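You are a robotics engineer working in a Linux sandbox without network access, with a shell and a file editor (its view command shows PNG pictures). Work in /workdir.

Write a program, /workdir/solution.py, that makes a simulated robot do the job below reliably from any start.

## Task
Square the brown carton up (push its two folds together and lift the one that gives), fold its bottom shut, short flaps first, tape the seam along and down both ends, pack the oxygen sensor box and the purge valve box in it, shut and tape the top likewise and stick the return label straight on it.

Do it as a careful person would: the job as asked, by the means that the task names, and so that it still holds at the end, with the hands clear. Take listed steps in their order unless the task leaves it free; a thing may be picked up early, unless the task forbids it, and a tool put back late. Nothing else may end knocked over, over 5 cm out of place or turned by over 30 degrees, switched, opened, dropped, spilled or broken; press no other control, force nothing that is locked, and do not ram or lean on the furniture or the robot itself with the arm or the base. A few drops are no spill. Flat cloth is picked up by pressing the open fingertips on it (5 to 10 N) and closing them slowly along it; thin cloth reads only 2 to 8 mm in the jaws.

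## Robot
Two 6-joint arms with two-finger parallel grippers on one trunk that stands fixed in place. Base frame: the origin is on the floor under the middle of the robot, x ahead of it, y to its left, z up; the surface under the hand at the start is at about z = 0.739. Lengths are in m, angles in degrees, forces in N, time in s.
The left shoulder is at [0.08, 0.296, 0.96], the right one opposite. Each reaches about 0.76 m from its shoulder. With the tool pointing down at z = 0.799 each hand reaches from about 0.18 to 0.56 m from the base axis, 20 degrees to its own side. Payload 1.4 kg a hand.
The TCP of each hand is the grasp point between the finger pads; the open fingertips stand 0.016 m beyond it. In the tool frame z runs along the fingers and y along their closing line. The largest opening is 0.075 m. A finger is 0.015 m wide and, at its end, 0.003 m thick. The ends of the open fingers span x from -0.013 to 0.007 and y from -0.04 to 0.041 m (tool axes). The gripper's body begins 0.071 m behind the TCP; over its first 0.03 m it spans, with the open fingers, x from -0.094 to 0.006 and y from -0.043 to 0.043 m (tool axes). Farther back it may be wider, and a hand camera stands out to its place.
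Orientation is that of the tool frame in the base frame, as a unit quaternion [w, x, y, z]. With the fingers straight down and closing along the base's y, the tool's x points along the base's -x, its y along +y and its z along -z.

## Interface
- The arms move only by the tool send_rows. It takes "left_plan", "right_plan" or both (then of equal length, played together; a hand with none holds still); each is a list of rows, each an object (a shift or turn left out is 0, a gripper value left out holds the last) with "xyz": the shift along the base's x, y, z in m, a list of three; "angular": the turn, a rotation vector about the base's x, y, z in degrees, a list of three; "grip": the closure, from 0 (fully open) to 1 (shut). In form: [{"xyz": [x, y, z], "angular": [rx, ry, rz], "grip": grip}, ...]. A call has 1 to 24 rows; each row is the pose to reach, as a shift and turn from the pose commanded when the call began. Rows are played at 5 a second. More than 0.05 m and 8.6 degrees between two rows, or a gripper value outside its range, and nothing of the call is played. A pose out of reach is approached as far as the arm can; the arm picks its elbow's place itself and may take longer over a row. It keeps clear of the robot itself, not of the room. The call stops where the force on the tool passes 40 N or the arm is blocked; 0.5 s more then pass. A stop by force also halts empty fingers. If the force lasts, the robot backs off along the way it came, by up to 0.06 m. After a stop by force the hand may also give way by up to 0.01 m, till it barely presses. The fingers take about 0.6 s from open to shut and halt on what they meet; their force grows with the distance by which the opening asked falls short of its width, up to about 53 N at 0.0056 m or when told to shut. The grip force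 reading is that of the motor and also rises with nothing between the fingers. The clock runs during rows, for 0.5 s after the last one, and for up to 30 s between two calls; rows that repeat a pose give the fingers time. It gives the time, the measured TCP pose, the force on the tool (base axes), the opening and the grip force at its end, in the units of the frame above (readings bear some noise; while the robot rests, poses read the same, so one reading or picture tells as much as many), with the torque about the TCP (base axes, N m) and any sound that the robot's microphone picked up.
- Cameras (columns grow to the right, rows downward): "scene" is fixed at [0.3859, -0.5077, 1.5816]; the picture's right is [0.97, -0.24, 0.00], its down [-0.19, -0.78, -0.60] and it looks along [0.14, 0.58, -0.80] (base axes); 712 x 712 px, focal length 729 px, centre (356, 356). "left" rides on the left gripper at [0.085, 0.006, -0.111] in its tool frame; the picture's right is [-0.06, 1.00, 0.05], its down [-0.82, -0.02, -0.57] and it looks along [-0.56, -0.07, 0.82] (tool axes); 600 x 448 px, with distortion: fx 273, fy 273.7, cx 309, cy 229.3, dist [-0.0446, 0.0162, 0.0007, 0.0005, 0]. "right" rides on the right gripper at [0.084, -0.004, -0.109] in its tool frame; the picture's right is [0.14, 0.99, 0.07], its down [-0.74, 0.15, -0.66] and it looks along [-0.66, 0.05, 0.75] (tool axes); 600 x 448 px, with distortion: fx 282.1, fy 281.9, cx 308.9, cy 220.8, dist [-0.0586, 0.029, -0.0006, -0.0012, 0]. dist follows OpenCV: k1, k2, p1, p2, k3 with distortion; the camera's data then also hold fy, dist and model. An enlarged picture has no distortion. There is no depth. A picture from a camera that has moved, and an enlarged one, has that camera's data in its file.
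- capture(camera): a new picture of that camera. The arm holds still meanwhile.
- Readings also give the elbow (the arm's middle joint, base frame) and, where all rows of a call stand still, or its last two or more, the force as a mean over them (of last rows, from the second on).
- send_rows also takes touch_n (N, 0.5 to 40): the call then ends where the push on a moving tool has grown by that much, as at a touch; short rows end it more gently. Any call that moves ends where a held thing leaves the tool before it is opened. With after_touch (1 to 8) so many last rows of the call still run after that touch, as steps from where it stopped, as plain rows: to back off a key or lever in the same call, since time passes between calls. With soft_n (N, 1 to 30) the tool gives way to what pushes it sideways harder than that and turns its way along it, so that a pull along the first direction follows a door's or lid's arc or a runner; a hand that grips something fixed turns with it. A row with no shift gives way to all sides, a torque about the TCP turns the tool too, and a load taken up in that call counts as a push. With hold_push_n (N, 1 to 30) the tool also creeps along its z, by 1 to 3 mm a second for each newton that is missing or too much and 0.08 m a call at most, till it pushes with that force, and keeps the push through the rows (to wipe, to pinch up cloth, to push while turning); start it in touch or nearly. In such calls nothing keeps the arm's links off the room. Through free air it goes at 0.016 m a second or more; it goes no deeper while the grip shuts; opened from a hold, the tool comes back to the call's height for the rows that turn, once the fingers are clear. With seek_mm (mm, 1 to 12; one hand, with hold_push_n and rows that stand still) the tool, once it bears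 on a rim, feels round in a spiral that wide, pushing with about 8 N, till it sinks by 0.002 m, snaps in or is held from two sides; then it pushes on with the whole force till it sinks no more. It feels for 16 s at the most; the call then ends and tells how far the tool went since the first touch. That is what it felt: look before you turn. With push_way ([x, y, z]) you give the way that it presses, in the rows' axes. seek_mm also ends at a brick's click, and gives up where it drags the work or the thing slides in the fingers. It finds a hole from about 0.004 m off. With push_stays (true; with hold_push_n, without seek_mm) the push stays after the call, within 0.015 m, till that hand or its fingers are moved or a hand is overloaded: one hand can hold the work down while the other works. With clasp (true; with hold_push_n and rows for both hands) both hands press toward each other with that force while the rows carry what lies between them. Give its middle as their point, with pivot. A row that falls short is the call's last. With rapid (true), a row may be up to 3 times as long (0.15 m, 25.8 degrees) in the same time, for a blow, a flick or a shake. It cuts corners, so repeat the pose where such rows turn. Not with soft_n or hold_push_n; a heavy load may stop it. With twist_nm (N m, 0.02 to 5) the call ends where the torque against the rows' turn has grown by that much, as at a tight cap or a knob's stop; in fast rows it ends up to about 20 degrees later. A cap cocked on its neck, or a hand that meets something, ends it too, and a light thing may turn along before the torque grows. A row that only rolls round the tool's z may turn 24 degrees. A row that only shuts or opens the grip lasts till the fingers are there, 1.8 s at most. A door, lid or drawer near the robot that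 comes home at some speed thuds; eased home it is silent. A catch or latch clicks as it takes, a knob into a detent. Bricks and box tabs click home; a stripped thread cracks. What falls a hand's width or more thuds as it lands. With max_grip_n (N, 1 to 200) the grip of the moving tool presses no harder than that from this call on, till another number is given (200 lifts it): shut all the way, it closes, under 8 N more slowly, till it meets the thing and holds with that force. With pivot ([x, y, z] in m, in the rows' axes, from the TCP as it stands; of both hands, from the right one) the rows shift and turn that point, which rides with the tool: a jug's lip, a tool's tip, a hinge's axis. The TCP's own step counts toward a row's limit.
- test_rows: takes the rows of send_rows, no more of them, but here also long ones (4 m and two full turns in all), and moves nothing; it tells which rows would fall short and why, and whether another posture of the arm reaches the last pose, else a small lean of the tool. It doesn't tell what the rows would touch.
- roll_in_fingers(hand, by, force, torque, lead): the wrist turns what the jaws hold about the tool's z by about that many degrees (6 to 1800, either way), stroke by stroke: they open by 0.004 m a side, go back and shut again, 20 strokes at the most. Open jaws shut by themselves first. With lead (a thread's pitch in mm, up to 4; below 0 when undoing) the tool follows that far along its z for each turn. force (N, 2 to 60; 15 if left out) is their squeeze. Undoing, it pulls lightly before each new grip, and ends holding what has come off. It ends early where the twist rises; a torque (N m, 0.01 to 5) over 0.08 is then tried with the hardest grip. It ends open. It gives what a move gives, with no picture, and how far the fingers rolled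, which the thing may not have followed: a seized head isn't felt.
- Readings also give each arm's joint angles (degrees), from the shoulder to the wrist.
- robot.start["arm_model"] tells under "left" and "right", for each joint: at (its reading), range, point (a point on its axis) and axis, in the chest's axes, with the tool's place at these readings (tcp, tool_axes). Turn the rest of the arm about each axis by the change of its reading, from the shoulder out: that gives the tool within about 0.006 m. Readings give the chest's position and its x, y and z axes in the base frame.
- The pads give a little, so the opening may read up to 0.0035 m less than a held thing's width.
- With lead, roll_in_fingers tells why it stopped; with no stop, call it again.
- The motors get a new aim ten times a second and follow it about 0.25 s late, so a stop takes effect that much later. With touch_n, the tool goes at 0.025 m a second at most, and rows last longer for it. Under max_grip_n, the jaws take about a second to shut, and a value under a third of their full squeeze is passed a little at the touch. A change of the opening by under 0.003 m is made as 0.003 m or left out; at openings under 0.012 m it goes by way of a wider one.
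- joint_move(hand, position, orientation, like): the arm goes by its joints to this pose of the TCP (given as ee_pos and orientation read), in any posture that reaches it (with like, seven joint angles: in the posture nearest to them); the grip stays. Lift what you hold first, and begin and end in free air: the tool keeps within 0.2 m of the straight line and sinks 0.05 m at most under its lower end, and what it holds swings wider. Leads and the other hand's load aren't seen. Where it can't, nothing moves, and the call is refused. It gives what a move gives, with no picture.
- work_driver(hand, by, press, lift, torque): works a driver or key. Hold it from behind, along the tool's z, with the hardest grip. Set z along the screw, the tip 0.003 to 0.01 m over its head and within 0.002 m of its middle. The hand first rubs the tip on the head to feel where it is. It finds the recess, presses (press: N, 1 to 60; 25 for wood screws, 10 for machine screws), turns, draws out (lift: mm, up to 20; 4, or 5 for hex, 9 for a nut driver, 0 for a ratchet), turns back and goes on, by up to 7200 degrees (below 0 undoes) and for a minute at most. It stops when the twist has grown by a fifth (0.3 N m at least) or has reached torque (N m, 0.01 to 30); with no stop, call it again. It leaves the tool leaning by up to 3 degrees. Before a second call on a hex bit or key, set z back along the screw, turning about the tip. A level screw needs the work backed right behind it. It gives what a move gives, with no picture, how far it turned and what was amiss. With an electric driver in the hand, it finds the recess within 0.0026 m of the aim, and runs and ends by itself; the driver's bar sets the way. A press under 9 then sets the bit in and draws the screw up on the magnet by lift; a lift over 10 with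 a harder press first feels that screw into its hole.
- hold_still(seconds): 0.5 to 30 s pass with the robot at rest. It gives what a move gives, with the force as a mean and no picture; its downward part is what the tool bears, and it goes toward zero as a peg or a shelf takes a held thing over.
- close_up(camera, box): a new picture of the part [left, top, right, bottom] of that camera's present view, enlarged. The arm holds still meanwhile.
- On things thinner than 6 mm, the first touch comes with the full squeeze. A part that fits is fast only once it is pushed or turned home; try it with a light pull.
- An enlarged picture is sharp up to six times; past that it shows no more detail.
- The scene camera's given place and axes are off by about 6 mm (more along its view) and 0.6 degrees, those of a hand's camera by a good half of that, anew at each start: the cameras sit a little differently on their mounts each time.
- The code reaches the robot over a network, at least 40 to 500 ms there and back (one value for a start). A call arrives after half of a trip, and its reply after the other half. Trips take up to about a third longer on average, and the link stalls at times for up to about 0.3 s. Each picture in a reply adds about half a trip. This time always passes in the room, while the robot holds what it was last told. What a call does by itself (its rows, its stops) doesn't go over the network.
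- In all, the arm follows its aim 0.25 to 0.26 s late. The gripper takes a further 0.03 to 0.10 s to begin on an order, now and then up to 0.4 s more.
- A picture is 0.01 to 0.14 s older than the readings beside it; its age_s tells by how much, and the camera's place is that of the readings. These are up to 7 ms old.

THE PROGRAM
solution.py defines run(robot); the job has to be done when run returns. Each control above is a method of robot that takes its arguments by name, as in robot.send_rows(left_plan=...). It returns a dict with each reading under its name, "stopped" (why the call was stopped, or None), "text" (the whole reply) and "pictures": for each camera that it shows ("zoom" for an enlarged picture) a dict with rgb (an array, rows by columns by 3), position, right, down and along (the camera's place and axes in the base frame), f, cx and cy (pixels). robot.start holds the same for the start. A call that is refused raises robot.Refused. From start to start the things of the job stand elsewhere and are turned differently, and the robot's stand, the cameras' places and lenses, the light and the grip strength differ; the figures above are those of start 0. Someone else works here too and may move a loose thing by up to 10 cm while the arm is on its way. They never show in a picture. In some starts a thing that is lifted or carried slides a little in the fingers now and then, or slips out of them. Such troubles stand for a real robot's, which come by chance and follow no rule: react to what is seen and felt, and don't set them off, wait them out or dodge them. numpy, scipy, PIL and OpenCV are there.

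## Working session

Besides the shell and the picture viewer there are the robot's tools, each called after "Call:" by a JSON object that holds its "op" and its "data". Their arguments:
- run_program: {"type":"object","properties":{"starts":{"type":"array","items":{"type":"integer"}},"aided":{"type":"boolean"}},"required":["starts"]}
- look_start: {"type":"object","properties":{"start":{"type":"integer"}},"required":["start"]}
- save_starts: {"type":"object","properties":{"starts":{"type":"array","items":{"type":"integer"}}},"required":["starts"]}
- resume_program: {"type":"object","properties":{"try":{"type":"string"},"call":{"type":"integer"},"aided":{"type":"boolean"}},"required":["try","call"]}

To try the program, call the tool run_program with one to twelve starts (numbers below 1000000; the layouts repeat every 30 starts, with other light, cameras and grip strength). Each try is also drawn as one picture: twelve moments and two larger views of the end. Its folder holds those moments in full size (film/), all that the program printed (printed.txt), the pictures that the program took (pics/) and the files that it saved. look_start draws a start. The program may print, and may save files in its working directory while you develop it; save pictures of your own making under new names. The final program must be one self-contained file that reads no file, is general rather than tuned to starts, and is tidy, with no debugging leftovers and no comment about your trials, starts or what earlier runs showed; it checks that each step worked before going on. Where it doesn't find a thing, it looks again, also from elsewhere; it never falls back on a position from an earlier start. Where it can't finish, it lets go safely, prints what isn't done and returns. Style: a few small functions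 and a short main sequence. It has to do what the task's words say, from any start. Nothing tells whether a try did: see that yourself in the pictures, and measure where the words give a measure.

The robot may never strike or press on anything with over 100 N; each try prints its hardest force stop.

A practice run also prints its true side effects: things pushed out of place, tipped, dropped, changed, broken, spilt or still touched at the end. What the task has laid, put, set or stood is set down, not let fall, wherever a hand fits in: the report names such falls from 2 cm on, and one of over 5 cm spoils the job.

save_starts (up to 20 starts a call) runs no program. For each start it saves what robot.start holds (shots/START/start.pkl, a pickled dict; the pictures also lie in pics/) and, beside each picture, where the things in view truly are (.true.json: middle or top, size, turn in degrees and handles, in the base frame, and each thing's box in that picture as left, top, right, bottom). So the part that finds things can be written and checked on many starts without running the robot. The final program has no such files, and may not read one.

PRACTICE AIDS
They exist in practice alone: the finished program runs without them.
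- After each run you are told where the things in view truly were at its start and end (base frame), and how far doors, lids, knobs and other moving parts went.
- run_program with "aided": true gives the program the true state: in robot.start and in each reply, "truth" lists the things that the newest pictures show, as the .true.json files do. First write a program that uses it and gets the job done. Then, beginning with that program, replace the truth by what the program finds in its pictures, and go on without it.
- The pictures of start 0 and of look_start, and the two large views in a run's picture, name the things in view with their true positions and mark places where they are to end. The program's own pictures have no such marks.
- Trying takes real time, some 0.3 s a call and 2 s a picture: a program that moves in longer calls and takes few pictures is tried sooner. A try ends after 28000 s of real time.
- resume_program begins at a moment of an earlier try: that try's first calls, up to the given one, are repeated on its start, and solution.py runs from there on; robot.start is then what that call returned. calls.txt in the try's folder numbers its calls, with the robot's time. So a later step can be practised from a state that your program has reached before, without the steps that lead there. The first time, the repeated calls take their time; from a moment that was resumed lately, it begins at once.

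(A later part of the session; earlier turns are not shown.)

```bash
cd /workdir && cat src/a_geom.py src/b_arm.py
```

```text
from contextlib import suppress

import numpy as np
import cv2
from scipy.optimize import least_squares
from scipy.spatial.transform import Rotation

HANDS = ("left", "right")
X, Y, Z = np.eye(3)


class Failed(Exception):
    """A step of the job could not be done."""


class Stopped(Failed):
    """The robot ended a move early."""


class Slipped(Failed):
    """A thing has left the hand."""


# ------------------------------------- geometry (for single items and for stacks)

def vec(*values):
    return np.stack(np.broadcast_arrays(*values), axis=-1).astype(float)


def length(v):
    return np.linalg.norm(v, axis=-1)


def unit(v):
    return np.asarray(v, float) / length(v)[..., None]


def sind(degrees):
    return np.sin(np.radians(degrees))


def cosd(degrees):
    return np.cos(np.radians(degrees))


def angle_of(y, x):
    return np.degrees(np.arctan2(y, x))


def heading(v):
    return angle_of(v[..., 1], v[..., 0])


def wrap(degrees, period=360.0):
    return (degrees + period / 2) % period - period / 2


def from_turn(turn):
    turn = np.radians(np.asarray(turn, float))
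    return Rotation.from_rotvec(turn.reshape(-1, 3)).as_matrix().reshape(turn.shape + (3,))


def turn_of(R):
    return np.degrees(Rotation.from_matrix(R.reshape(-1, 3, 3)).as_rotvec()).reshape(R.shape[:-1])


def rot(axis, degrees):
    return from_turn(unit(axis) * np.asarray(degrees, float)[..., None])


def pose(p=(0, 0, 0), R=np.eye(3)):
    T = np.zeros(np.broadcast_shapes(np.shape(p)[:-1], R.shape[:-2]) + (4, 4))
    T[..., :3, :3], T[..., :3, 3], T[..., 3, 3] = R, p, 1
    return T


def turned(axis, degrees):
    return pose(R=rot(axis, degrees))


def inv(T):
    return np.linalg.inv(T)


def apply(T, points):
    """One pose on any points, or a stack of poses on one point."""
    return np.asarray(points, float) @ np.swapaxes(T[..., :3, :3], -1, -2) + T[..., :3, 3]


def spread_out(T, points):
    """Each pose of a stack on all of the points."""
    return points @ np.swapaxes(T[..., :3, :3], -1, -2) + T[..., None, :3, 3]


def shifted(T, shift):
    return pose(shift) @ T


def difference(T, origin):
    return np.r_[T[:3, 3] - origin[:3, 3], turn_of(T[:3, :3] @ origin[:3, :3].T)]


def close_to(T, other, distance, degrees):
    gap = difference(T, other)
    return length(gap[:3]) < distance and length(gap[3:]) < degrees


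def blend(A, B, share):
    step = share * difference(B, A)
    return pose(A[:3, 3] + step[:3], from_turn(step[3:]) @ A[:3, :3])


def aim(fingers, camera_side):
    """Tool axes with z along `fingers` and x as near to `camera_side` as that allows."""
    y = unit(np.cross(fingers, camera_side))
    z = np.broadcast_to(unit(fingers), y.shape)
    return np.stack([np.cross(y, z), y, z], axis=-1)


def fit(misses, start, spread, scales, guess=None):
    """Least squares that shrug off outliers, coarse to fine; `spread` tells how far `start` may be off."""
    x, spread = np.array(start if guess is None else guess, float), np.asarray(spread, float)
    for scale in scales:
        miss = misses(x)
        slope = np.column_stack([(misses(x + step) - miss) * 1e3 for step in np.diag(spread * 1e-3)])
        weight = 1 / (scale ** 2 + miss ** 2)
        normal = slope.T @ (slope * weight[:, None]) + np.eye(len(x))
        x -= spread * np.linalg.solve(normal, slope.T @ (miss * weight) + (x - start) / spread)
    return x


def search(cost, low, high, count=300, rounds=7):
    """The values between two bounds that cost least: tried at random, then ever closer around the best."""
    dice, low, high = np.random.default_rng(0), np.array(low, float), np.array(high, float)
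    tried = dice.uniform(low, high, (2 * count, len(low)))
    for k in range(rounds):
        best = tried[np.argsort(cost(tried))[:12]]
        scatter = dice.normal(size=(count, len(low))) * (high - low) * 0.14 * 0.65 ** k * dice.uniform(0.3, 1, (count, 1))
        tried = np.r_[best, np.clip(best[dice.integers(12, size=count)] + scatter, low, high)]
    return best[0]


# ---------------------------------------------------------------- kinematics

SIDE = {"left": 1.0, "right": -1.0}
OTHER = {"left": "right", "right": "left"}
SHOULDER_AHEAD, UPPER_ARM, FOREARM, WRIST_LINK = 0.02, 0.264, vec(0.245, 0, 0.06), 0.074
WRIST_TO_TCP = vec(0.044, 0, 0.1663)
FINGER_END = vec(0, 0, 0.016)
TOOL_AT_ZERO = np.column_stack([-Z, Y, X])
JOINT_AXES = (Z, Y, Y, Y, -Z, X)
JOINT_LOW, JOINT_HIGH = vec(-148, -88, 2, -88, -88, -118), vec(173, 118, 175, 88, 88, 118)
LINK_MASSES = ((1, 1.4, (0, 0, 0.13)), (2, 1.0, (0.12, 0, 0.05)), (3, 0.45, (0.06, 0, 0.03)),
               (4, 0.4, (0.03, 0, 0)), (6, 0.65, (-0.03, 0, -0.09)))
JOINT_STIFFNESS = np.radians(vec(78, 78, 78, 10.5, 10.5, 10.5))


def arm_foot(hand):
    return vec(0.06, 0.3 * SIDE[hand], 0.96)


def link_frames(hand, q):
    """Frames at the six joints and at the TCP; q is counted alike on both arms."""
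    frames = [pose(arm_foot(hand))]
    shifts = (0 * X, SHOULDER_AHEAD * X, UPPER_ARM * Z, FOREARM, WRIST_LINK * X, 0 * X)
    for shift, axis, angle in zip(shifts, JOINT_AXES, np.moveaxis(q - vec(0, 0, 90, 0, 0, 0), -1, 0)):
        frames.append(frames[-1] @ pose(shift, rot(axis, angle)))
    return frames[1:] + [frames[-1] @ pose(TOOL_AT_ZERO @ WRIST_TO_TCP, TOOL_AT_ZERO)]


def tool_pose(hand, q):
    return link_frames(hand, q)[-1]


def solve_joints(hand, T):
    """Joint angles for a tool pose, and the degrees left to the nearest limit (below 0: out of reach)."""
    wrist = apply(T, -WRIST_TO_TCP) - arm_foot(hand)
    yaw = heading(wrist)
    R = rot(Z, -yaw) @ T[..., :3, :3] @ TOOL_AT_ZERO.T
    pitch = wrap(angle_of(-R[..., 2, 0], R[..., 0, 0]) - 60) + 60
    swing = -np.degrees(np.arcsin(np.clip(R[..., 1, 0], -1, 1)))
    roll = angle_of(-R[..., 1, 2], R[..., 1, 1])
    out = length(wrist[..., :2]) - SHOULDER_AHEAD - WRIST_LINK * cosd(pitch)
    up = wrist[..., 2] + WRIST_LINK * sind(pitch)
    span, fore = np.hypot(out, up), length(FOREARM)
    bend = np.degrees(np.arccos(np.clip((span ** 2 - UPPER_ARM ** 2 - fore ** 2) / (2 * UPPER_ARM * fore), -1, 1)))
    lean = angle_of(out, up) - angle_of(fore * sind(bend), UPPER_ARM + fore * cosd(bend))
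    elbow = bend + angle_of(FOREARM[2], FOREARM[0])
    q = vec(yaw, lean, elbow, pitch + 90 - lean - elbow, swing, roll)
    return q, np.minimum(np.minimum(q - JOINT_LOW, JOINT_HIGH - q).min(-1), (UPPER_ARM + fore - 0.002 - span) * 500)


def within_reach(hand, T):
    """The pose itself, or the nearest one that keeps the joints off their limits."""
    q, spare = solve_joints(hand, T)
    if spare >= 1:
        return T
    low, high = np.maximum(JOINT_LOW + 1.5, vec(-180, -180, 29, -180, -180, -180)), JOINT_HIGH - 1.5

    def miss(joints):
        return difference(tool_pose(hand, joints), T) * vec(1000, 1000, 1000, 0.5, 0.5, 0.5)

    return tool_pose(hand, least_squares(miss, np.clip(q, low + 1, high - 1), bounds=(low, high), xtol=1e-4).x)


def joint_torques(frames, point, force, link=5):
    """What a force at a point of a link does to the joints before it."""
    axes = np.array([F[:3, :3] @ axis for F, axis in zip(frames, JOINT_AXES)])
    levers = point - np.array([F[:3, 3] for F in frames[:6]])
    return np.sum(np.cross(levers, force) * axes, axis=1) * (np.arange(6) <= link)


def weight_torques(frames):
    return sum(joint_torques(frames, apply(frames[link], at), -9.81 * mass * Z, link) for link, mass, at in LINK_MASSES)


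def joint_give(load, way):
    """Degrees by which the links lie off their motors: they sag under load and have some play."""
    return (vec(0.04, 0.045, 0.01, 0.2, 0.25, 0.6) * load + vec(0, 0, 0, 0.08, 0.15, 0.03) * np.tanh(load / 0.05)
            - vec(0.18, 0.04, 0, 0, 0.04, 0.03) * way)


def joint_lag(load, way):
    """Degrees by which friction keeps the motors behind their aim."""
    return way * (vec(0.25, 0.23, 0.48, 0.18, 0.44, 0.4) + vec(0, 0.055, 0, 0.22, 0, 0) * abs(load)) \
        - vec(0, 0.018, 0.008, 0, 0, 0) * load


def read_joints(reply, hand):
    a, s = reply[hand + "_joint angles"], -SIDE[hand]
    return vec(s * a[0], a[1], a[3], a[4], s * (a[5] - 90), s * a[6])


def read_pose(reply, hand):
    w, x, y, z = reply[hand + "_orientation"]
    return pose(reply[hand + "_ee_pos"], Rotation.from_quat([x, y, z, w]).as_matrix())


def camera_pose(picture):
    axes = np.column_stack([picture[axis] for axis in ("right", "down", "along")])
    return pose(picture["position"], Rotation.from_matrix(axes).as_matrix())


# -------------------------------------------------------------------- motion

def too_long(step):
    return length(step[:3]) > 0.0495 or length(step[3:]) > 8.55


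class Arm:
    """What is known of one arm: its errors, where it is meant to be and what it was told."""

    def __init__(self, hand, reply):
        self.hand, self.zero, self.eye, self.stand = hand, np.zeros(6), np.eye(4), np.eye(4)
        self.way, self.trim, self.push = np.zeros(6), np.zeros(6), np.zeros(3)
        self.told = self.goal = read_pose(reply, hand)
        self.mount, self.cast, self.unsure = np.eye(4), np.zeros(3, np.float32), False
        self.carry()
        self.note(reply)

    def carry(self, weight=0.0, middle=FINGER_END, end=FINGER_END, balls=()):
        """Tells what the hand holds, in the tool's frame: its weight, its working end and its shape."""
        self.weight, self.middle, self.end, self.held = weight, middle, end, balls

    def burden(self, frames):
        return joint_torques(frames, apply(frames[6], self.middle), -self.weight * Z) \
            + joint_torques(frames, apply(frames[6], self.end), -self.push)

    def note(self, reply):
        self.read = read_pose(reply, self.hand)
        self.force, self.width = np.array(reply[self.hand + "_wrist_force"]), reply[self.hand + "_grip_width"]

    def joints(self):
        """The links' true angles, but for the errors of their zeros."""
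        q = solve_joints(self.hand, self.read)[0]
        frames = link_frames(self.hand, q)
        return q + joint_give(weight_torques(frames) + self.burden(frames), self.way)

    def at(self):
        return self.stand @ tool_pose(self.hand, self.joints() + self.zero)

    def tip(self):
        return apply(self.at(), self.end)

    def order_for(self, T, push):
        """The pose to ask for, so that the hand truly gets to T and pushes with that force there."""
        q, before = (solve_joints(self.hand, inv(self.stand) @ place)[0] for place in (T, self.goal))
        frames = link_frames(self.hand, q)
        self.way = np.clip(self.way + (q - before) / 0.12, -1, 1)
        self.goal, self.push = T, push
        burden = self.burden(frames)
        load = weight_torques(frames) + burden
        motors = q - self.zero - joint_give(load, self.way) + joint_lag(load, self.way) - burden / JOINT_STIFFNESS + self.trim
        return within_reach(self.hand, tool_pose(self.hand, motors))


class Arms(dict):
    """Moves the hands through true poses in the base frame."""

    def __init__(self, robot):
        super().__init__({hand: Arm(hand, robot.start) for hand in HANDS})
        self.robot = robot

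    def play(self, waiting, grips, options):
        """Sends rows of ordered poses, in as many calls as it takes."""
        hands = list(waiting[0])
        while waiting:
            origin = {hand: self[hand].told for hand in hands}
            plans, last = {hand: [] for hand in hands}, {hand: np.zeros(6) for hand in hands}
            while waiting and all(len(plans[hand]) < 24 and length(last[hand][3:]) < 160 for hand in hands):
                row = {hand: difference(T, origin[hand]) for hand, T in waiting[0].items()}
                if any(too_long(row[hand] - last[hand]) for hand in hands):
                    waiting.insert(0, {hand: blend(self[hand].told, T, 0.5) for hand, T in waiting[0].items()})
                    continue
                for hand, T in waiting.pop(0).items():
                    self[hand].told, last[hand] = T, row[hand]
                    closure = {"grip": float(grips[hand])} if grips and hand in grips else {}
                    plans[hand].append({"xyz": row[hand][:3].tolist(), "angular": row[hand][3:].tolist(), **closure})
            self.reply = self.robot.send_rows(**{hand + "_plan": rows for hand, rows in plans.items()}, **options)
            before = {hand: arm.read for hand, arm in self.items()}
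            for arm in self.values():
                arm.note(self.reply)
            stopped = self.reply["stopped"] or ("out of reach" if "out of reach" in self.reply["text"] else None)
            if stopped:
                for hand in HANDS if self.reply["stopped"] else hands:
                    arm = self[hand]
                    arm.told, arm.push = arm.read if hand in hands else before[hand], np.zeros(3)
                    arm.goal, arm.unsure = arm.at(), True
                raise (Slipped if "left the tool" in stopped else Stopped)(stopped.split(";")[0])

    def move(self, speed=0.15, spin=38.0, grips=None, push=None, left=None, right=None, **options):
        """Moves one hand or both through poses, in straight lines and in step with each other."""
        goals = {hand: [goal] if isinstance(goal, np.ndarray) else list(goal)
                 for hand, goal in zip(HANDS, (left, right)) if goal is not None}
        paths = {hand: [self[hand].goal] for hand in goals}
        for k in range(max(len(goal) for goal in goals.values())):
            legs = {hand: (paths[hand][-1], goal[min(k, len(goal) - 1)]) for hand, goal in goals.items()}
            gaps = [difference(B, A) for A, B in legs.values()]
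            seconds = max(max(length(gap[:3]) / speed, length(gap[3:]) / spin) for gap in gaps)
            steps = max(1, int(np.ceil(5 * seconds - 1e-6)))
            for hand, (A, B) in legs.items():
                paths[hand] += [blend(A, B, (i + 1) / steps) for i in range(steps)]
        orders = {}
        for hand, path in paths.items():
            forces = np.linspace(self[hand].push, (push or {}).get(hand, np.zeros(3)), len(path))
            orders[hand] = [self[hand].order_for(T, force) for T, force in zip(path[1:], forces[1:])]
        self.play([dict(zip(orders, row)) for row in zip(*orders.values())], grips, options)

    def settle(self, hand):
        """In free air: takes out the offset that a stop may have left between the orders and the arm."""
        arm = self[hand]
        miss = difference(arm.at(), arm.goal)
        if arm.unsure:
            arm.unsure = False
            arm.told = pose(arm.told[:3, 3] + miss[:3], from_turn(miss[3:]) @ arm.told[:3, :3])
            self.move(**{hand: [arm.goal] * 2})

    def swing(self, grips=None, **goals):
        """Goes to poses through free air, turning all joints evenly."""
        ends = {hand: [solve_joints(hand, T)[0] for T in (self[hand].goal, goal)] for hand, goal in goals.items()}
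        steps = max(2, int(max(np.abs(b - a).max() for a, b in ends.values()) / 20) + 1)
        self.move(0.22, 40, grips, **{
            hand: [tool_pose(hand, a + (b - a) * i / steps) for i in range(1, steps)] + [goals[hand]]
            for hand, (a, b) in ends.items()})

    def press(self, **forces):
        self.move(push=forces, **{hand: [self[hand].goal] * 3 for hand in forces})

    def grip(self, hand, closure, **options):
        self.play([{hand: self[hand].told}], {hand: closure}, options)
        return self[hand].width
```

```bash
cd /workdir && cat src/c2_shapes.py src/c_camera.py src/e2_find.py src/e_fit.py
```

```text
# -------------------------------------------------------------------- shapes

BOARD, LONG, SHORT, DEEP, FLAP, SLOT = 0.0035, 0.24, 0.17, 0.101, 0.0865, 0.007
FRONT, RIGHT, BACK, LEFT = range(4)
BOXES = {"green": vec(0.0435, 0.0255, 0.0215), "blue": vec(0.061, 0.0215, 0.0185)}
GUN, FEEDER, LABEL = vec(0.154, 0.063, 0.029), vec(0.059, 0.06, 0.0375), vec(0.057, 0.038, 0.0002)
GUN_RED = [(pose((-0.0865, -0.0175, 0)), vec(0.064, 0.0095, 0.0147))] \
    + [(pose((0.037, 0.01, 0.026), rot(Z, angle)), vec(0.0375, 0.01, 0.0005)) for angle in range(0, 180, 30)]
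LABEL_WHITE = [(pose(-0.0105 * X), vec(0.0485, 0.038, 0.0002))]


def tube_middle(opening):
    """The carton's frame, from the outside of its front wall: x along that wall, y away from the working end, z inwards."""
    return pose(BOARD * Z + SHORT / 2 * vec(cosd(opening), 0, sind(opening)))


def wall_frames(opening):
    """The middle of each wall in the carton's frame: x along the wall, y along the tube, z inwards."""
    rise = SHORT * vec(cosd(opening), 0, sind(opening))
    a, b = (-LONG * X - rise) / 2, (LONG * X - rise) / 2
    creases = (a, b, b + rise, a + rise, a)
    return [pose((creases[k] + creases[k + 1]) / 2, rot(-Y, angle)) @ pose(-BOARD / 2 * Z)
            for k, angle in enumerate((0, opening, 180, 180 + opening))]


def flap_frame(walls, end, side, angle):
    """On a flap's crease: x along it, y as on its wall while it is unfolded, z inwards."""
    return walls[side] @ pose(end * (DEEP / 2 - BOARD * (side % 2)) * Y, rot(X, end * angle))


def carton_blocks(frame, opening, flaps=np.zeros(8)):
    walls, blocks = wall_frames(opening), []
    for side, span in enumerate((LONG, SHORT, LONG, SHORT)):
        blocks.append((frame @ walls[side], vec(span, DEEP, BOARD) / 2))
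        for end, angle in ((-1, flaps[side]), (1, flaps[4 + side])):
            blocks.append((frame @ flap_frame(walls, end, side, angle) @ pose(end * FLAP / 2 * Y),
                           vec(span - SLOT, FLAP, BOARD) / 2))
    return blocks


def corners(low, high):
    return np.array([(x, y, z) for x in (low[0], high[0]) for y in (low[1], high[1]) for z in (low[2], high[2])])


def dots(blocks):
    """Points that fill the blocks."""
    grids = [vec(*np.meshgrid(*(np.linspace(-h, h, int(h / 0.02) + 1 + (h > 0.005)) for h in half))) for _, half in blocks]
    return np.concatenate([apply(T, grid.reshape(-1, 3)) for (T, _), grid in zip(blocks, grids)])


def arm_hulls(hand, q, width):
    """The arm as convex pieces, each given by its corners."""
    frames = link_frames(hand, q)
    sections = ((0.016, -0.007, 0.003), (-0.024, -0.04, 0.011), (-0.056, -0.09, 0.027))
    hand_pieces = [[(x, side * (width / 2 + y), z) for z, back, thick in sections[k:k + 2]
                    for x in (back, 0.007) for y in (0, thick)] for side in (-1, 1) for k in (0, 1)]
    hand_pieces += [corners((-0.094, -0.047, -0.09), (0.007, 0.047, -0.055)),
                    corners((-0.076, -0.032, -0.2), (-0.012, 0.032, -0.09)),
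                    corners((-0.02, -0.008, -0.13), (0.08, 0.008, -0.114)),
                    corners((0.072, -0.018, -0.135), (0.104, 0.018, -0.103))]
    return [apply(frames[6], piece) for piece in hand_pieces] + [
        apply(frames[3], corners((-0.035, -0.04, -0.035), (0.108, 0.04, 0.1))),
        apply(frames[2], corners((-0.04, -0.04, 0.0), (0.25, 0.04, 0.095))),
        apply(frames[1], corners((-0.04, -0.045, -0.04), (0.04, 0.045, 0.3)))]


# ------------------------------------------------------------------- cameras

class View:
    """A picture from a hand's camera, with the true place from which it was taken."""

    def __init__(self, arms, hand):
        arm, picture = arms[hand], arms.robot.capture(camera=hand)["pictures"][hand]
        self.hand, self.rgb = hand, np.ascontiguousarray(picture["rgb"], np.uint8)
        self.lens = np.array([[picture["f"], 0, picture["cx"] - 0.5],
                              [0, picture.get("fy", picture["f"]), picture["cy"] - 0.5], [0, 0, 1]])
        self.distortion = np.array(picture.get("dist", np.zeros(5)), float)
        self.mount = arm.mount = inv(arm.read) @ camera_pose(picture)
        self.joints = {name: arms[name].joints() for name in HANDS}
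        self.widths = {name: arms[name].width for name in HANDS}
        self.place(arm)
        self.tones = np.log(cv2.GaussianBlur(self.rgb, (0, 0), 0.7).astype(np.float32) + 60)
        self.hidden, self.maps, self.cast = robot_mask(self, arms), {}, arm.cast

    def coloured(self, colour):
        if colour not in self.maps:
            self.maps[colour] = colour_map(self, colour)
        return self.maps[colour]

    def place(self, arm):
        self.tool = arm.stand @ tool_pose(self.hand, self.joints[self.hand] + arm.zero)
        self.frame = self.tool @ self.mount @ arm.eye
        self.origin = self.frame[:3, 3]
        return self.frame

    def pixels(self, points):
        """Where points show in the picture; far outside of it for those out of view."""
        seen = apply(inv(self.frame), points)
        depth = np.maximum(seen[..., 2], 0.45 * np.linalg.norm(seen, axis=-1) + 1e-9)
        x, y = seen[..., 0] / depth, seen[..., 1] / depth
        (k1, k2, p1, p2, k3), r = self.distortion, x * x + y * y
        gain = 1 + r * (k1 + r * (k2 + r * k3))
        bent = np.stack([x * gain + 2 * p1 * x * y + p2 * (r + 2 * x * x),
                         y * gain + 2 * p2 * x * y + p1 * (r + 2 * y * y)], axis=-1)
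        return np.where(seen[..., 2:] > 0, bent * self.lens[[0, 1], [0, 1]] + self.lens[:2, 2], -1e4)

    def bearings(self, pixels):
        """Unit rays through pixels, in the camera's axes."""
        flat = cv2.undistortPoints(np.asarray(pixels, float).reshape(-1, 1, 2), self.lens, self.distortion)[:, 0]
        rays = np.c_[flat, np.ones(len(flat))]
        return rays / np.linalg.norm(rays, axis=1, keepdims=True)


def features(view):
    """Bearings and descriptors of the marks in a picture, without those on the gripper."""
    grey = cv2.cvtColor(view.rgb, cv2.COLOR_RGB2GRAY)
    gripper = [(0.006, y, z) for z, half in ((0.02, 0.045), (-0.055, 0.068), (-0.1, 0.068)) for y in (-half, half)]
    free = np.full(grey.shape, 255, np.uint8)
    cv2.fillConvexPoly(free, cv2.convexHull(view.pixels(apply(view.tool, gripper)).astype(np.int32)), 0)
    marks, looks = cv2.SIFT_create(1800, contrastThreshold=0.02).detectAndCompute(grey, free)
    if len(marks) < 2:
        return np.tile(Z, (2, 1)), np.zeros((2, 128), np.float32)
    return view.bearings(np.array([mark.pt for mark in marks]) - 0.25), np.sqrt(looks / looks.sum(1, keepdims=True))


def shared_marks(first, second):
    """The bearings, in either picture, of the marks that both show."""
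    likeness = first[1] @ second[1].T
    rows, best, mutual = np.arange(len(likeness)), likeness.argmax(1), likeness.argmax(0)
    gap = 1 - likeness[rows, best]
    likeness[rows, best] = 0
    clear = (gap < 0.6 * (1 - likeness.max(1))) & (mutual[best] == rows)
    a, b = first[0][clear], second[0][best[clear]]
    if len(a) >= 15:
        agree = cv2.findEssentialMat(a[:, :2] / a[:, 2:], b[:, :2] / b[:, 2:], np.eye(3), cv2.USAC_MAGSAC, 0.999, 0.004)[1]
        if agree is not None and agree.sum() >= 15:
            keep = np.flatnonzero(agree)
            keep = keep[np.linspace(0, len(keep) - 1, min(len(keep), 100)).astype(int)]
            return a[keep], b[keep]
    return a[:0], b[:0]


class Calibration:
    """Finds the errors of the joints' zeros and of the cameras' mounts that make all the views agree."""
    SPREAD = np.tile(vec(0.4, 0.4, 0.4, 2.5, 2, 3, 0.003, 0.003, 0.004, 0.3, 0.3, 0.3), 2)

    def __init__(self, arms, views):
        self.arms, self.views = arms, views
        marks = [features(view) for view in views]
        pairs = [(i, j, *shared_marks(marks[i], marks[j])) for i in range(len(views)) for j in range(i)]
        self.seen_in = [np.concatenate([np.full(len(pair[2]), pair[k]) for pair in pairs]) for k in (0, 1)]
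        self.rays = [np.concatenate([pair[k] for pair in pairs]) for k in (2, 3)]
        self.errors = fit(self.misses, np.zeros(24), self.SPREAD, (30, 15, 8, 4, 2, 1, 0.6, 0.6))
        self.adopt(self.errors)
        for view in views:
            view.hidden = robot_mask(view, arms)

    def adopt(self, errors):
        for arm, error in zip(self.arms.values(), errors.reshape(2, 12)):
            arm.zero, arm.eye = error[:6].copy(), pose(error[6:9], from_turn(error[9:]))
        return np.array([view.place(self.arms[view.hand]) for view in self.views])

    def misses(self, errors):
        frames = self.adopt(errors)
        a, b = (np.einsum("nij,nj->ni", frames[k, :3, :3], ray) for k, ray in zip(self.seen_in, self.rays))
        base = frames[self.seen_in[0], :3, 3] - frames[self.seen_in[1], :3, 3]
        base /= np.linalg.norm(base, axis=1, keepdims=True)
        planes = np.cross(base, a), np.cross(base, b)
        return 275 * np.sum(planes[0] * b, 1) / np.sqrt(np.sum(planes[0] ** 2 + planes[1] ** 2, 1) + 1e-4)

    def level_on(self, rough):
        """Refines the errors on the flat carton, takes its plane for the level and gives its frame."""
        def placed(x):
            return rough @ pose(x[:3], from_turn(x[3:]))

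        def shape(x):
            return carton_blocks(placed(x) @ tube_middle(2), 2)

        spread = vec(0.03, 0.03, 0.02, 2, 2, 5)
        x = fit_shape(self.views, shape, np.zeros(6), spread, "brown")[0]
        edges = [find_edges(view, shape(x), "brown", 3, 0.02) for view in self.views]
        x = fit(lambda x: np.r_[self.misses(x[6:]), edge_misses(self.views, edges, shape(x[:6]))],
                np.zeros(30), np.r_[spread, self.SPREAD], (1.5, 0.8, 0.6, 0.6), np.r_[x, self.errors])
        tilted = placed(x[:6])
        level = pose(tilted[:3, 3], rot(Z, heading(tilted[:3, 0])))
        for arm in self.arms.values():
            arm.stand = level @ inv(tilted)
        self.adopt(x[6:])
        for arm in self.arms.values():
            arm.goal = arm.at()
        return level


# ------------------------------------------------------------ finding things

CELL = 0.005
GROUND = vec(*np.mgrid[0.1:1.0:CELL, -1.0:0.7:CELL], 0)


def top_view(views, colour, points):
    """From -1 to 1 for each point of a grid: how surely the views show that colour there."""
    total, count = 0, 0.2
    for view in views:
        pixels = view.pixels(points)
        seen = sample(view.hidden, pixels, 1) == 0
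        total, count = total + seen * (2 * sample(view.coloured(colour), pixels) - 1), count + seen
    return cv2.GaussianBlur(total / count, (0, 0), 0.8)


def locate(views, colour, blocks, near, radius, sectors):
    """For each sector of turns: the frame around `near` in which the blocks' plan shows best. The best comes first."""
    plans = [apply(T, corners(CELL / 2 - half, half - CELL / 2)) @ near[:3, :3].T for T, half in blocks]
    layer = top_view(views, colour, GROUND + (near[2, 3] + plans[0][:, 2].max()) * Z)
    reach, afar = int(length(np.array(plans)).max() / CELL) + 5, length(GROUND[..., :2] - near[:2, 3]) > radius

    def best_place(turn):
        inside = np.zeros((2 * reach + 1,) * 2, np.uint8)
        for plan in plans:
            cells = np.round(apply(turned(Z, turn), plan)[:, 1::-1] / CELL + reach)
            cv2.fillConvexPoly(inside, cv2.convexHull(cells.astype(np.int32)), 1)
        ring = cv2.dilate(inside, cv2.getStructuringElement(cv2.MORPH_ELLIPSE, (9, 9))) - inside
        score = cv2.filter2D(layer, -1, inside / inside.sum() - ring / ring.sum()) - 2 * afar
        return score.max(), turn, GROUND.reshape(-1, 3)[score.argmax()] + near[2, 3] * Z

    found = sorted((max(best_place(turn) for turn in range(sector - 25, sector + 35, 5)) for sector in sectors), reverse=True)
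    return [pose(place, rot(Z, turn) @ near[:3, :3]) for _, turn, place in found]


def nudged(frame, x):
    return pose(frame[:3, 3] + x[..., :3], rot(Z, x[..., 3]) @ frame[:3, :3])


def looks_of(name, half):
    """The colour by which a thing is known, and its parts that have it."""
    return {"gun": ("red", GUN_RED), "label": ("white", LABEL_WHITE)}.get(name, (name, [(np.eye(4), 0.98 * half)]))


def match_thing(views, name, frame, half):
    """Fits a thing from a rough frame on: the share that fits, the frame and the half sizes."""
    colour, blocks = looks_of(name, half)
    stretch = 0.06 if name in BOXES and len(views) > 8 else 1e-4
    x, share = fit_shape(views, lambda x: [(nudged(frame, x) @ T, (1 + x[4]) * size) for T, size in blocks],
                         np.zeros(5), (0.015, 0.015, 0.002, 10, stretch), colour)
    return share, nudged(frame, x), (1 + x[4]) * half


def balance_colours(arms, views, front):
    """Sets each camera's colour cast so that the flat carton shows in the same brown in both."""
    points = apply(front, vec(*np.mgrid[-0.08:0.26:0.04, -0.11:0.12:0.03], 0))
    for hand, arm in arms.items():
        pixels = [(view, view.pixels(points)) for view in views if view.hand == hand]
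        colours = np.concatenate([sample(view.rgb, at)[sample(view.hidden, at, 1) == 0] for view, at in pixels])
        arm.cast = np.log((np.median(colours, 0) + 6) / (168, 136, 95)).astype(np.float32)
    for view in views:
        view.cast, view.maps = arms[view.hand].cast, {}


def table_edges(views, level):
    """Frames on the table's near, left and right edge, with x onto the table."""
    layer = top_view(views, "grey", GROUND + level * Z)

    def edge(rough, shift, turn, first, last):
        def frames(x):
            return rough @ pose(x[..., :1] * X, rot(Z, x[..., 1]))

        def greyness(x, inwards):
            points = np.stack([apply(frames(x), (inwards, y, 0)) for y in np.linspace(first, last, 40)], 1)
            return sample(layer, (points - GROUND[0, 0])[..., 1::-1] / CELL, -0.5).mean(1)

        return frames(search(lambda x: sum(greyness(x, -d) - greyness(x, d) for d in (0.008, 0.016)), (-shift, -turn), (shift, turn)))

    near = edge(pose((0.29, 0, level)), 0.15, 25, -0.6, 0.4)
    return [near, edge(near @ pose((0.15, 0.5, 0), rot(Z, -90)), 0.25, 1, -0.13, 0.13),
            edge(near @ pose((0.15, -0.85, 0), rot(Z, 90)), 0.2, 1, -0.13, 0.13)]


# ------------------------------------------------- fitting shapes to pictures

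def colour_map(view, colour):
    """From 0 to 1 for each pixel: how well it has that colour."""
    r, g, b = (np.log(cv2.GaussianBlur(view.rgb, (0, 0), 0.8).astype(np.float32) + 6) - view.cast).transpose(2, 0, 1)
    margins = {"brown": (r - b - 0.3, 2 * (g - b - 0.1), 0.75 - r + g, 2 * (r - g + 0.02), r - 3.7),
               "blue": (b - r - 0.75, 2 * (b - g - 0.2)),
               "green": (g - r - 0.55, 2 * (g - b - 0.15)),
               "red": (r - b - 0.6, r - 2 * g + b),
               "white": (g - 5.15, 2 * (0.2 - r + b), 2 * (0.13 + r - b)),
               "pale": (g - 4.6, 3 * (0.12 - r + g), 3 * (r - b + 0.05)),
               "grey": (g - 3.9, 3 * (b - r - 0.05), 0.6 - b + r)}[colour]
    likeness = np.clip(0.5 + 4 * np.min(margins, axis=0), 0, 1)
    if colour in BOXES:
        for blob in cv2.findContours((likeness > 0.8).astype(np.uint8), cv2.RETR_EXTERNAL, cv2.CHAIN_APPROX_SIMPLE)[0]:
            cv2.fillConvexPoly(likeness, cv2.convexHull(blob), 1)
    return likeness


def robot_mask(view, arms):
    mask = np.zeros(view.rgb.shape[:2], np.uint8)
    for hand, arm in arms.items():
        for hull in arm_hulls(hand, view.joints[hand] + arm.zero, view.widths[hand])[:5 if hand == view.hand else None]:
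            pixels = view.pixels(apply(arm.stand, hull))
            if pixels.min() > -5e3:
                cv2.fillConvexPoly(mask, cv2.convexHull(pixels.astype(np.int32)), 1)
    return cv2.dilate(mask, np.ones((7, 7), np.uint8))


def sample(image, pixels, outside=0):
    x, y = np.asarray(pixels, np.float32).reshape(len(pixels), -1, 2).transpose(2, 0, 1)
    found = cv2.remap(image, x, y, cv2.INTER_LINEAR, borderValue=outside)
    return found.reshape(pixels.shape[:-1] + image.shape[2:])


def first_hits(blocks, origin, rays):
    """How far each ray gets before it meets a block, and which way the face there looks."""
    reach, facing = np.full(len(rays), np.inf), np.zeros((len(rays), 3))
    for T, half in blocks:
        start, along = apply(inv(T), origin), rays @ T[:3, :3] + 1e-12
        enter, leave = (-np.sign(along) * half - start) / along, (np.sign(along) * half - start) / along
        far = enter.max(1)
        hit = (far < leave.min(1)) & (far > 0) & (far < reach)
        reach[hit], facing[hit] = far[hit], T[:3, :3].T[enter.argmax(1)[hit]]
    return reach, facing


def outline(view, blocks, spacing):
    """Points on the blocks' outlines that the view shows: block, place on it, outward way in the picture, and
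    whether something other than the blocks lies behind."""
    found = []
    for k, (T, half) in enumerate(blocks):
        eye = apply(inv(T), view.origin)
        for a, b, c in ((0, 1, 2), (1, 2, 0), (2, 0, 1)):
            count = int(2 * half[a] / spacing)
            for sb, sc in ((1, 1), (1, -1), (-1, 1), (-1, -1)):
                if count and (sb * eye[b] > half[b]) != (sc * eye[c] > half[c]):
                    out = sb * np.eye(3)[b] + sc * np.eye(3)[c]
                    found += [np.r_[k, out + np.eye(3)[a] * ((2 * i + 1) / count - 1), T[:3, a], T[:3, :3] @ out]
                              for i in range(count)]
    found = np.array(found)
    index, local, along, out = found[:, 0].astype(int), found[:, 1:4], found[:, 4:7], found[:, 7:]
    sight = on_blocks(blocks, index, local) - view.origin
    across = np.cross(sight, along)
    across *= (np.sign(np.sum(across * out, 1)) * np.linalg.norm(sight, axis=1) / np.linalg.norm(across, axis=1))[:, None]
    (inner, inner_face), (outer, outer_face) = (first_hits(blocks, view.origin, sight + s * across) for s in (-0.003, 0.01))
    pixels = view.pixels(view.origin + sight)
    normals = view.pixels(view.origin + sight + 0.003 * across) - pixels
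    tangents = view.pixels(view.origin + sight + 0.001 * along) - pixels + 1e-9
    sideways = tangents[:, ::-1] * (1, -1) / np.linalg.norm(tangents, axis=1, keepdims=True)
    sideways *= np.sign(np.sum(sideways * normals, 1))[:, None]
    shown = (first_hits(blocks, view.origin, sight)[0] > 0.995) & (outer > 0.97)
    shown &= (outer > 1.05) | (abs(np.sum(inner_face * outer_face, 1)) < 0.9)
    return index[shown], local[shown], pixels[shown], sideways[shown], np.isinf(outer[shown])


def on_blocks(blocks, index, local):
    frames, halves = (np.array(parts)[index] for parts in zip(*blocks))
    return np.einsum("nij,nj->ni", frames[:, :3, :3], local * halves) + frames[:, :3, 3]


def find_edges(view, blocks, colour, reach, spacing=0.008):
    """Pairs points of the outline with the edges that the picture has within `reach` pixels of them."""
    index, local, pixels, sideways, alone = outline(view, blocks, spacing)
    if not len(index):
        return index, local, pixels, sideways, np.zeros(0, bool)
    steps = np.arange(-reach - 3, reach + 4)
    lines = pixels[:, None] + steps[:, None] * sideways[:, None]
    tones, own = sample(view.tones, lines), sample(view.coloured(colour), lines)
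    hidden = sample(view.hidden, lines, 1) > 0
    change = np.linalg.norm(tones[:, 4:-2] - tones[:, 2:-4], axis=2)
    fitting = own[:, :-6] * np.where(alone[:, None], 1 - own[:, 6:], own[:, 6:]) * ~(hidden[:, :-6] | hidden[:, 6:])
    peaks = np.pad((change[:, 1:-1] >= change[:, :-2]) & (change[:, 1:-1] > change[:, 2:]), ((0, 0), (1, 1)))
    score = peaks * (change > 0.06) * (fitting > 0.3) * np.sqrt(change) * fitting * (1 - 0.5 * abs(steps[3:-3]) / reach)
    rows, best = np.arange(len(index)), np.clip(score.argmax(1), 1, 2 * reach - 1)
    a, b, c = (change[rows, best + k] for k in (-1, 0, 1))
    offset = best - reach + np.clip((a - c) / (2 * (a - 2 * b + c) - 1e-9), -0.5, 0.5)
    seen = ~hidden[:, reach:reach + 7].any(1)
    return index[seen], local[seen], (pixels + offset[:, None] * sideways)[seen], sideways[seen], score[rows, best][seen] > 0


def edge_misses(views, edges, blocks):
    return np.concatenate([np.sum((view.pixels(on_blocks(blocks, index, local)) - at) * way, 1)[found]
                           for view, (index, local, at, way, found) in zip(views, edges)])


def fit_shape(views, shape, start, spread, colour, reaches=(16, 10, 6, 4, 3), spacing=0.008):
    """Moves the blocks shape(x) onto the edges in the views; gives x and the share of the outline that fits."""
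    x = np.array(start, float)
    for reach in reaches:
        edges = [find_edges(view, shape(x), colour, reach, spacing) for view in views]
        x = fit(lambda x: edge_misses(views, edges, shape(x)), start, spread, (reach / 2, reach / 4), x)
    return x, np.sum(abs(edge_misses(views, edges, shape(x))) < 2) / (5 + sum(len(edge[0]) for edge in edges))
```

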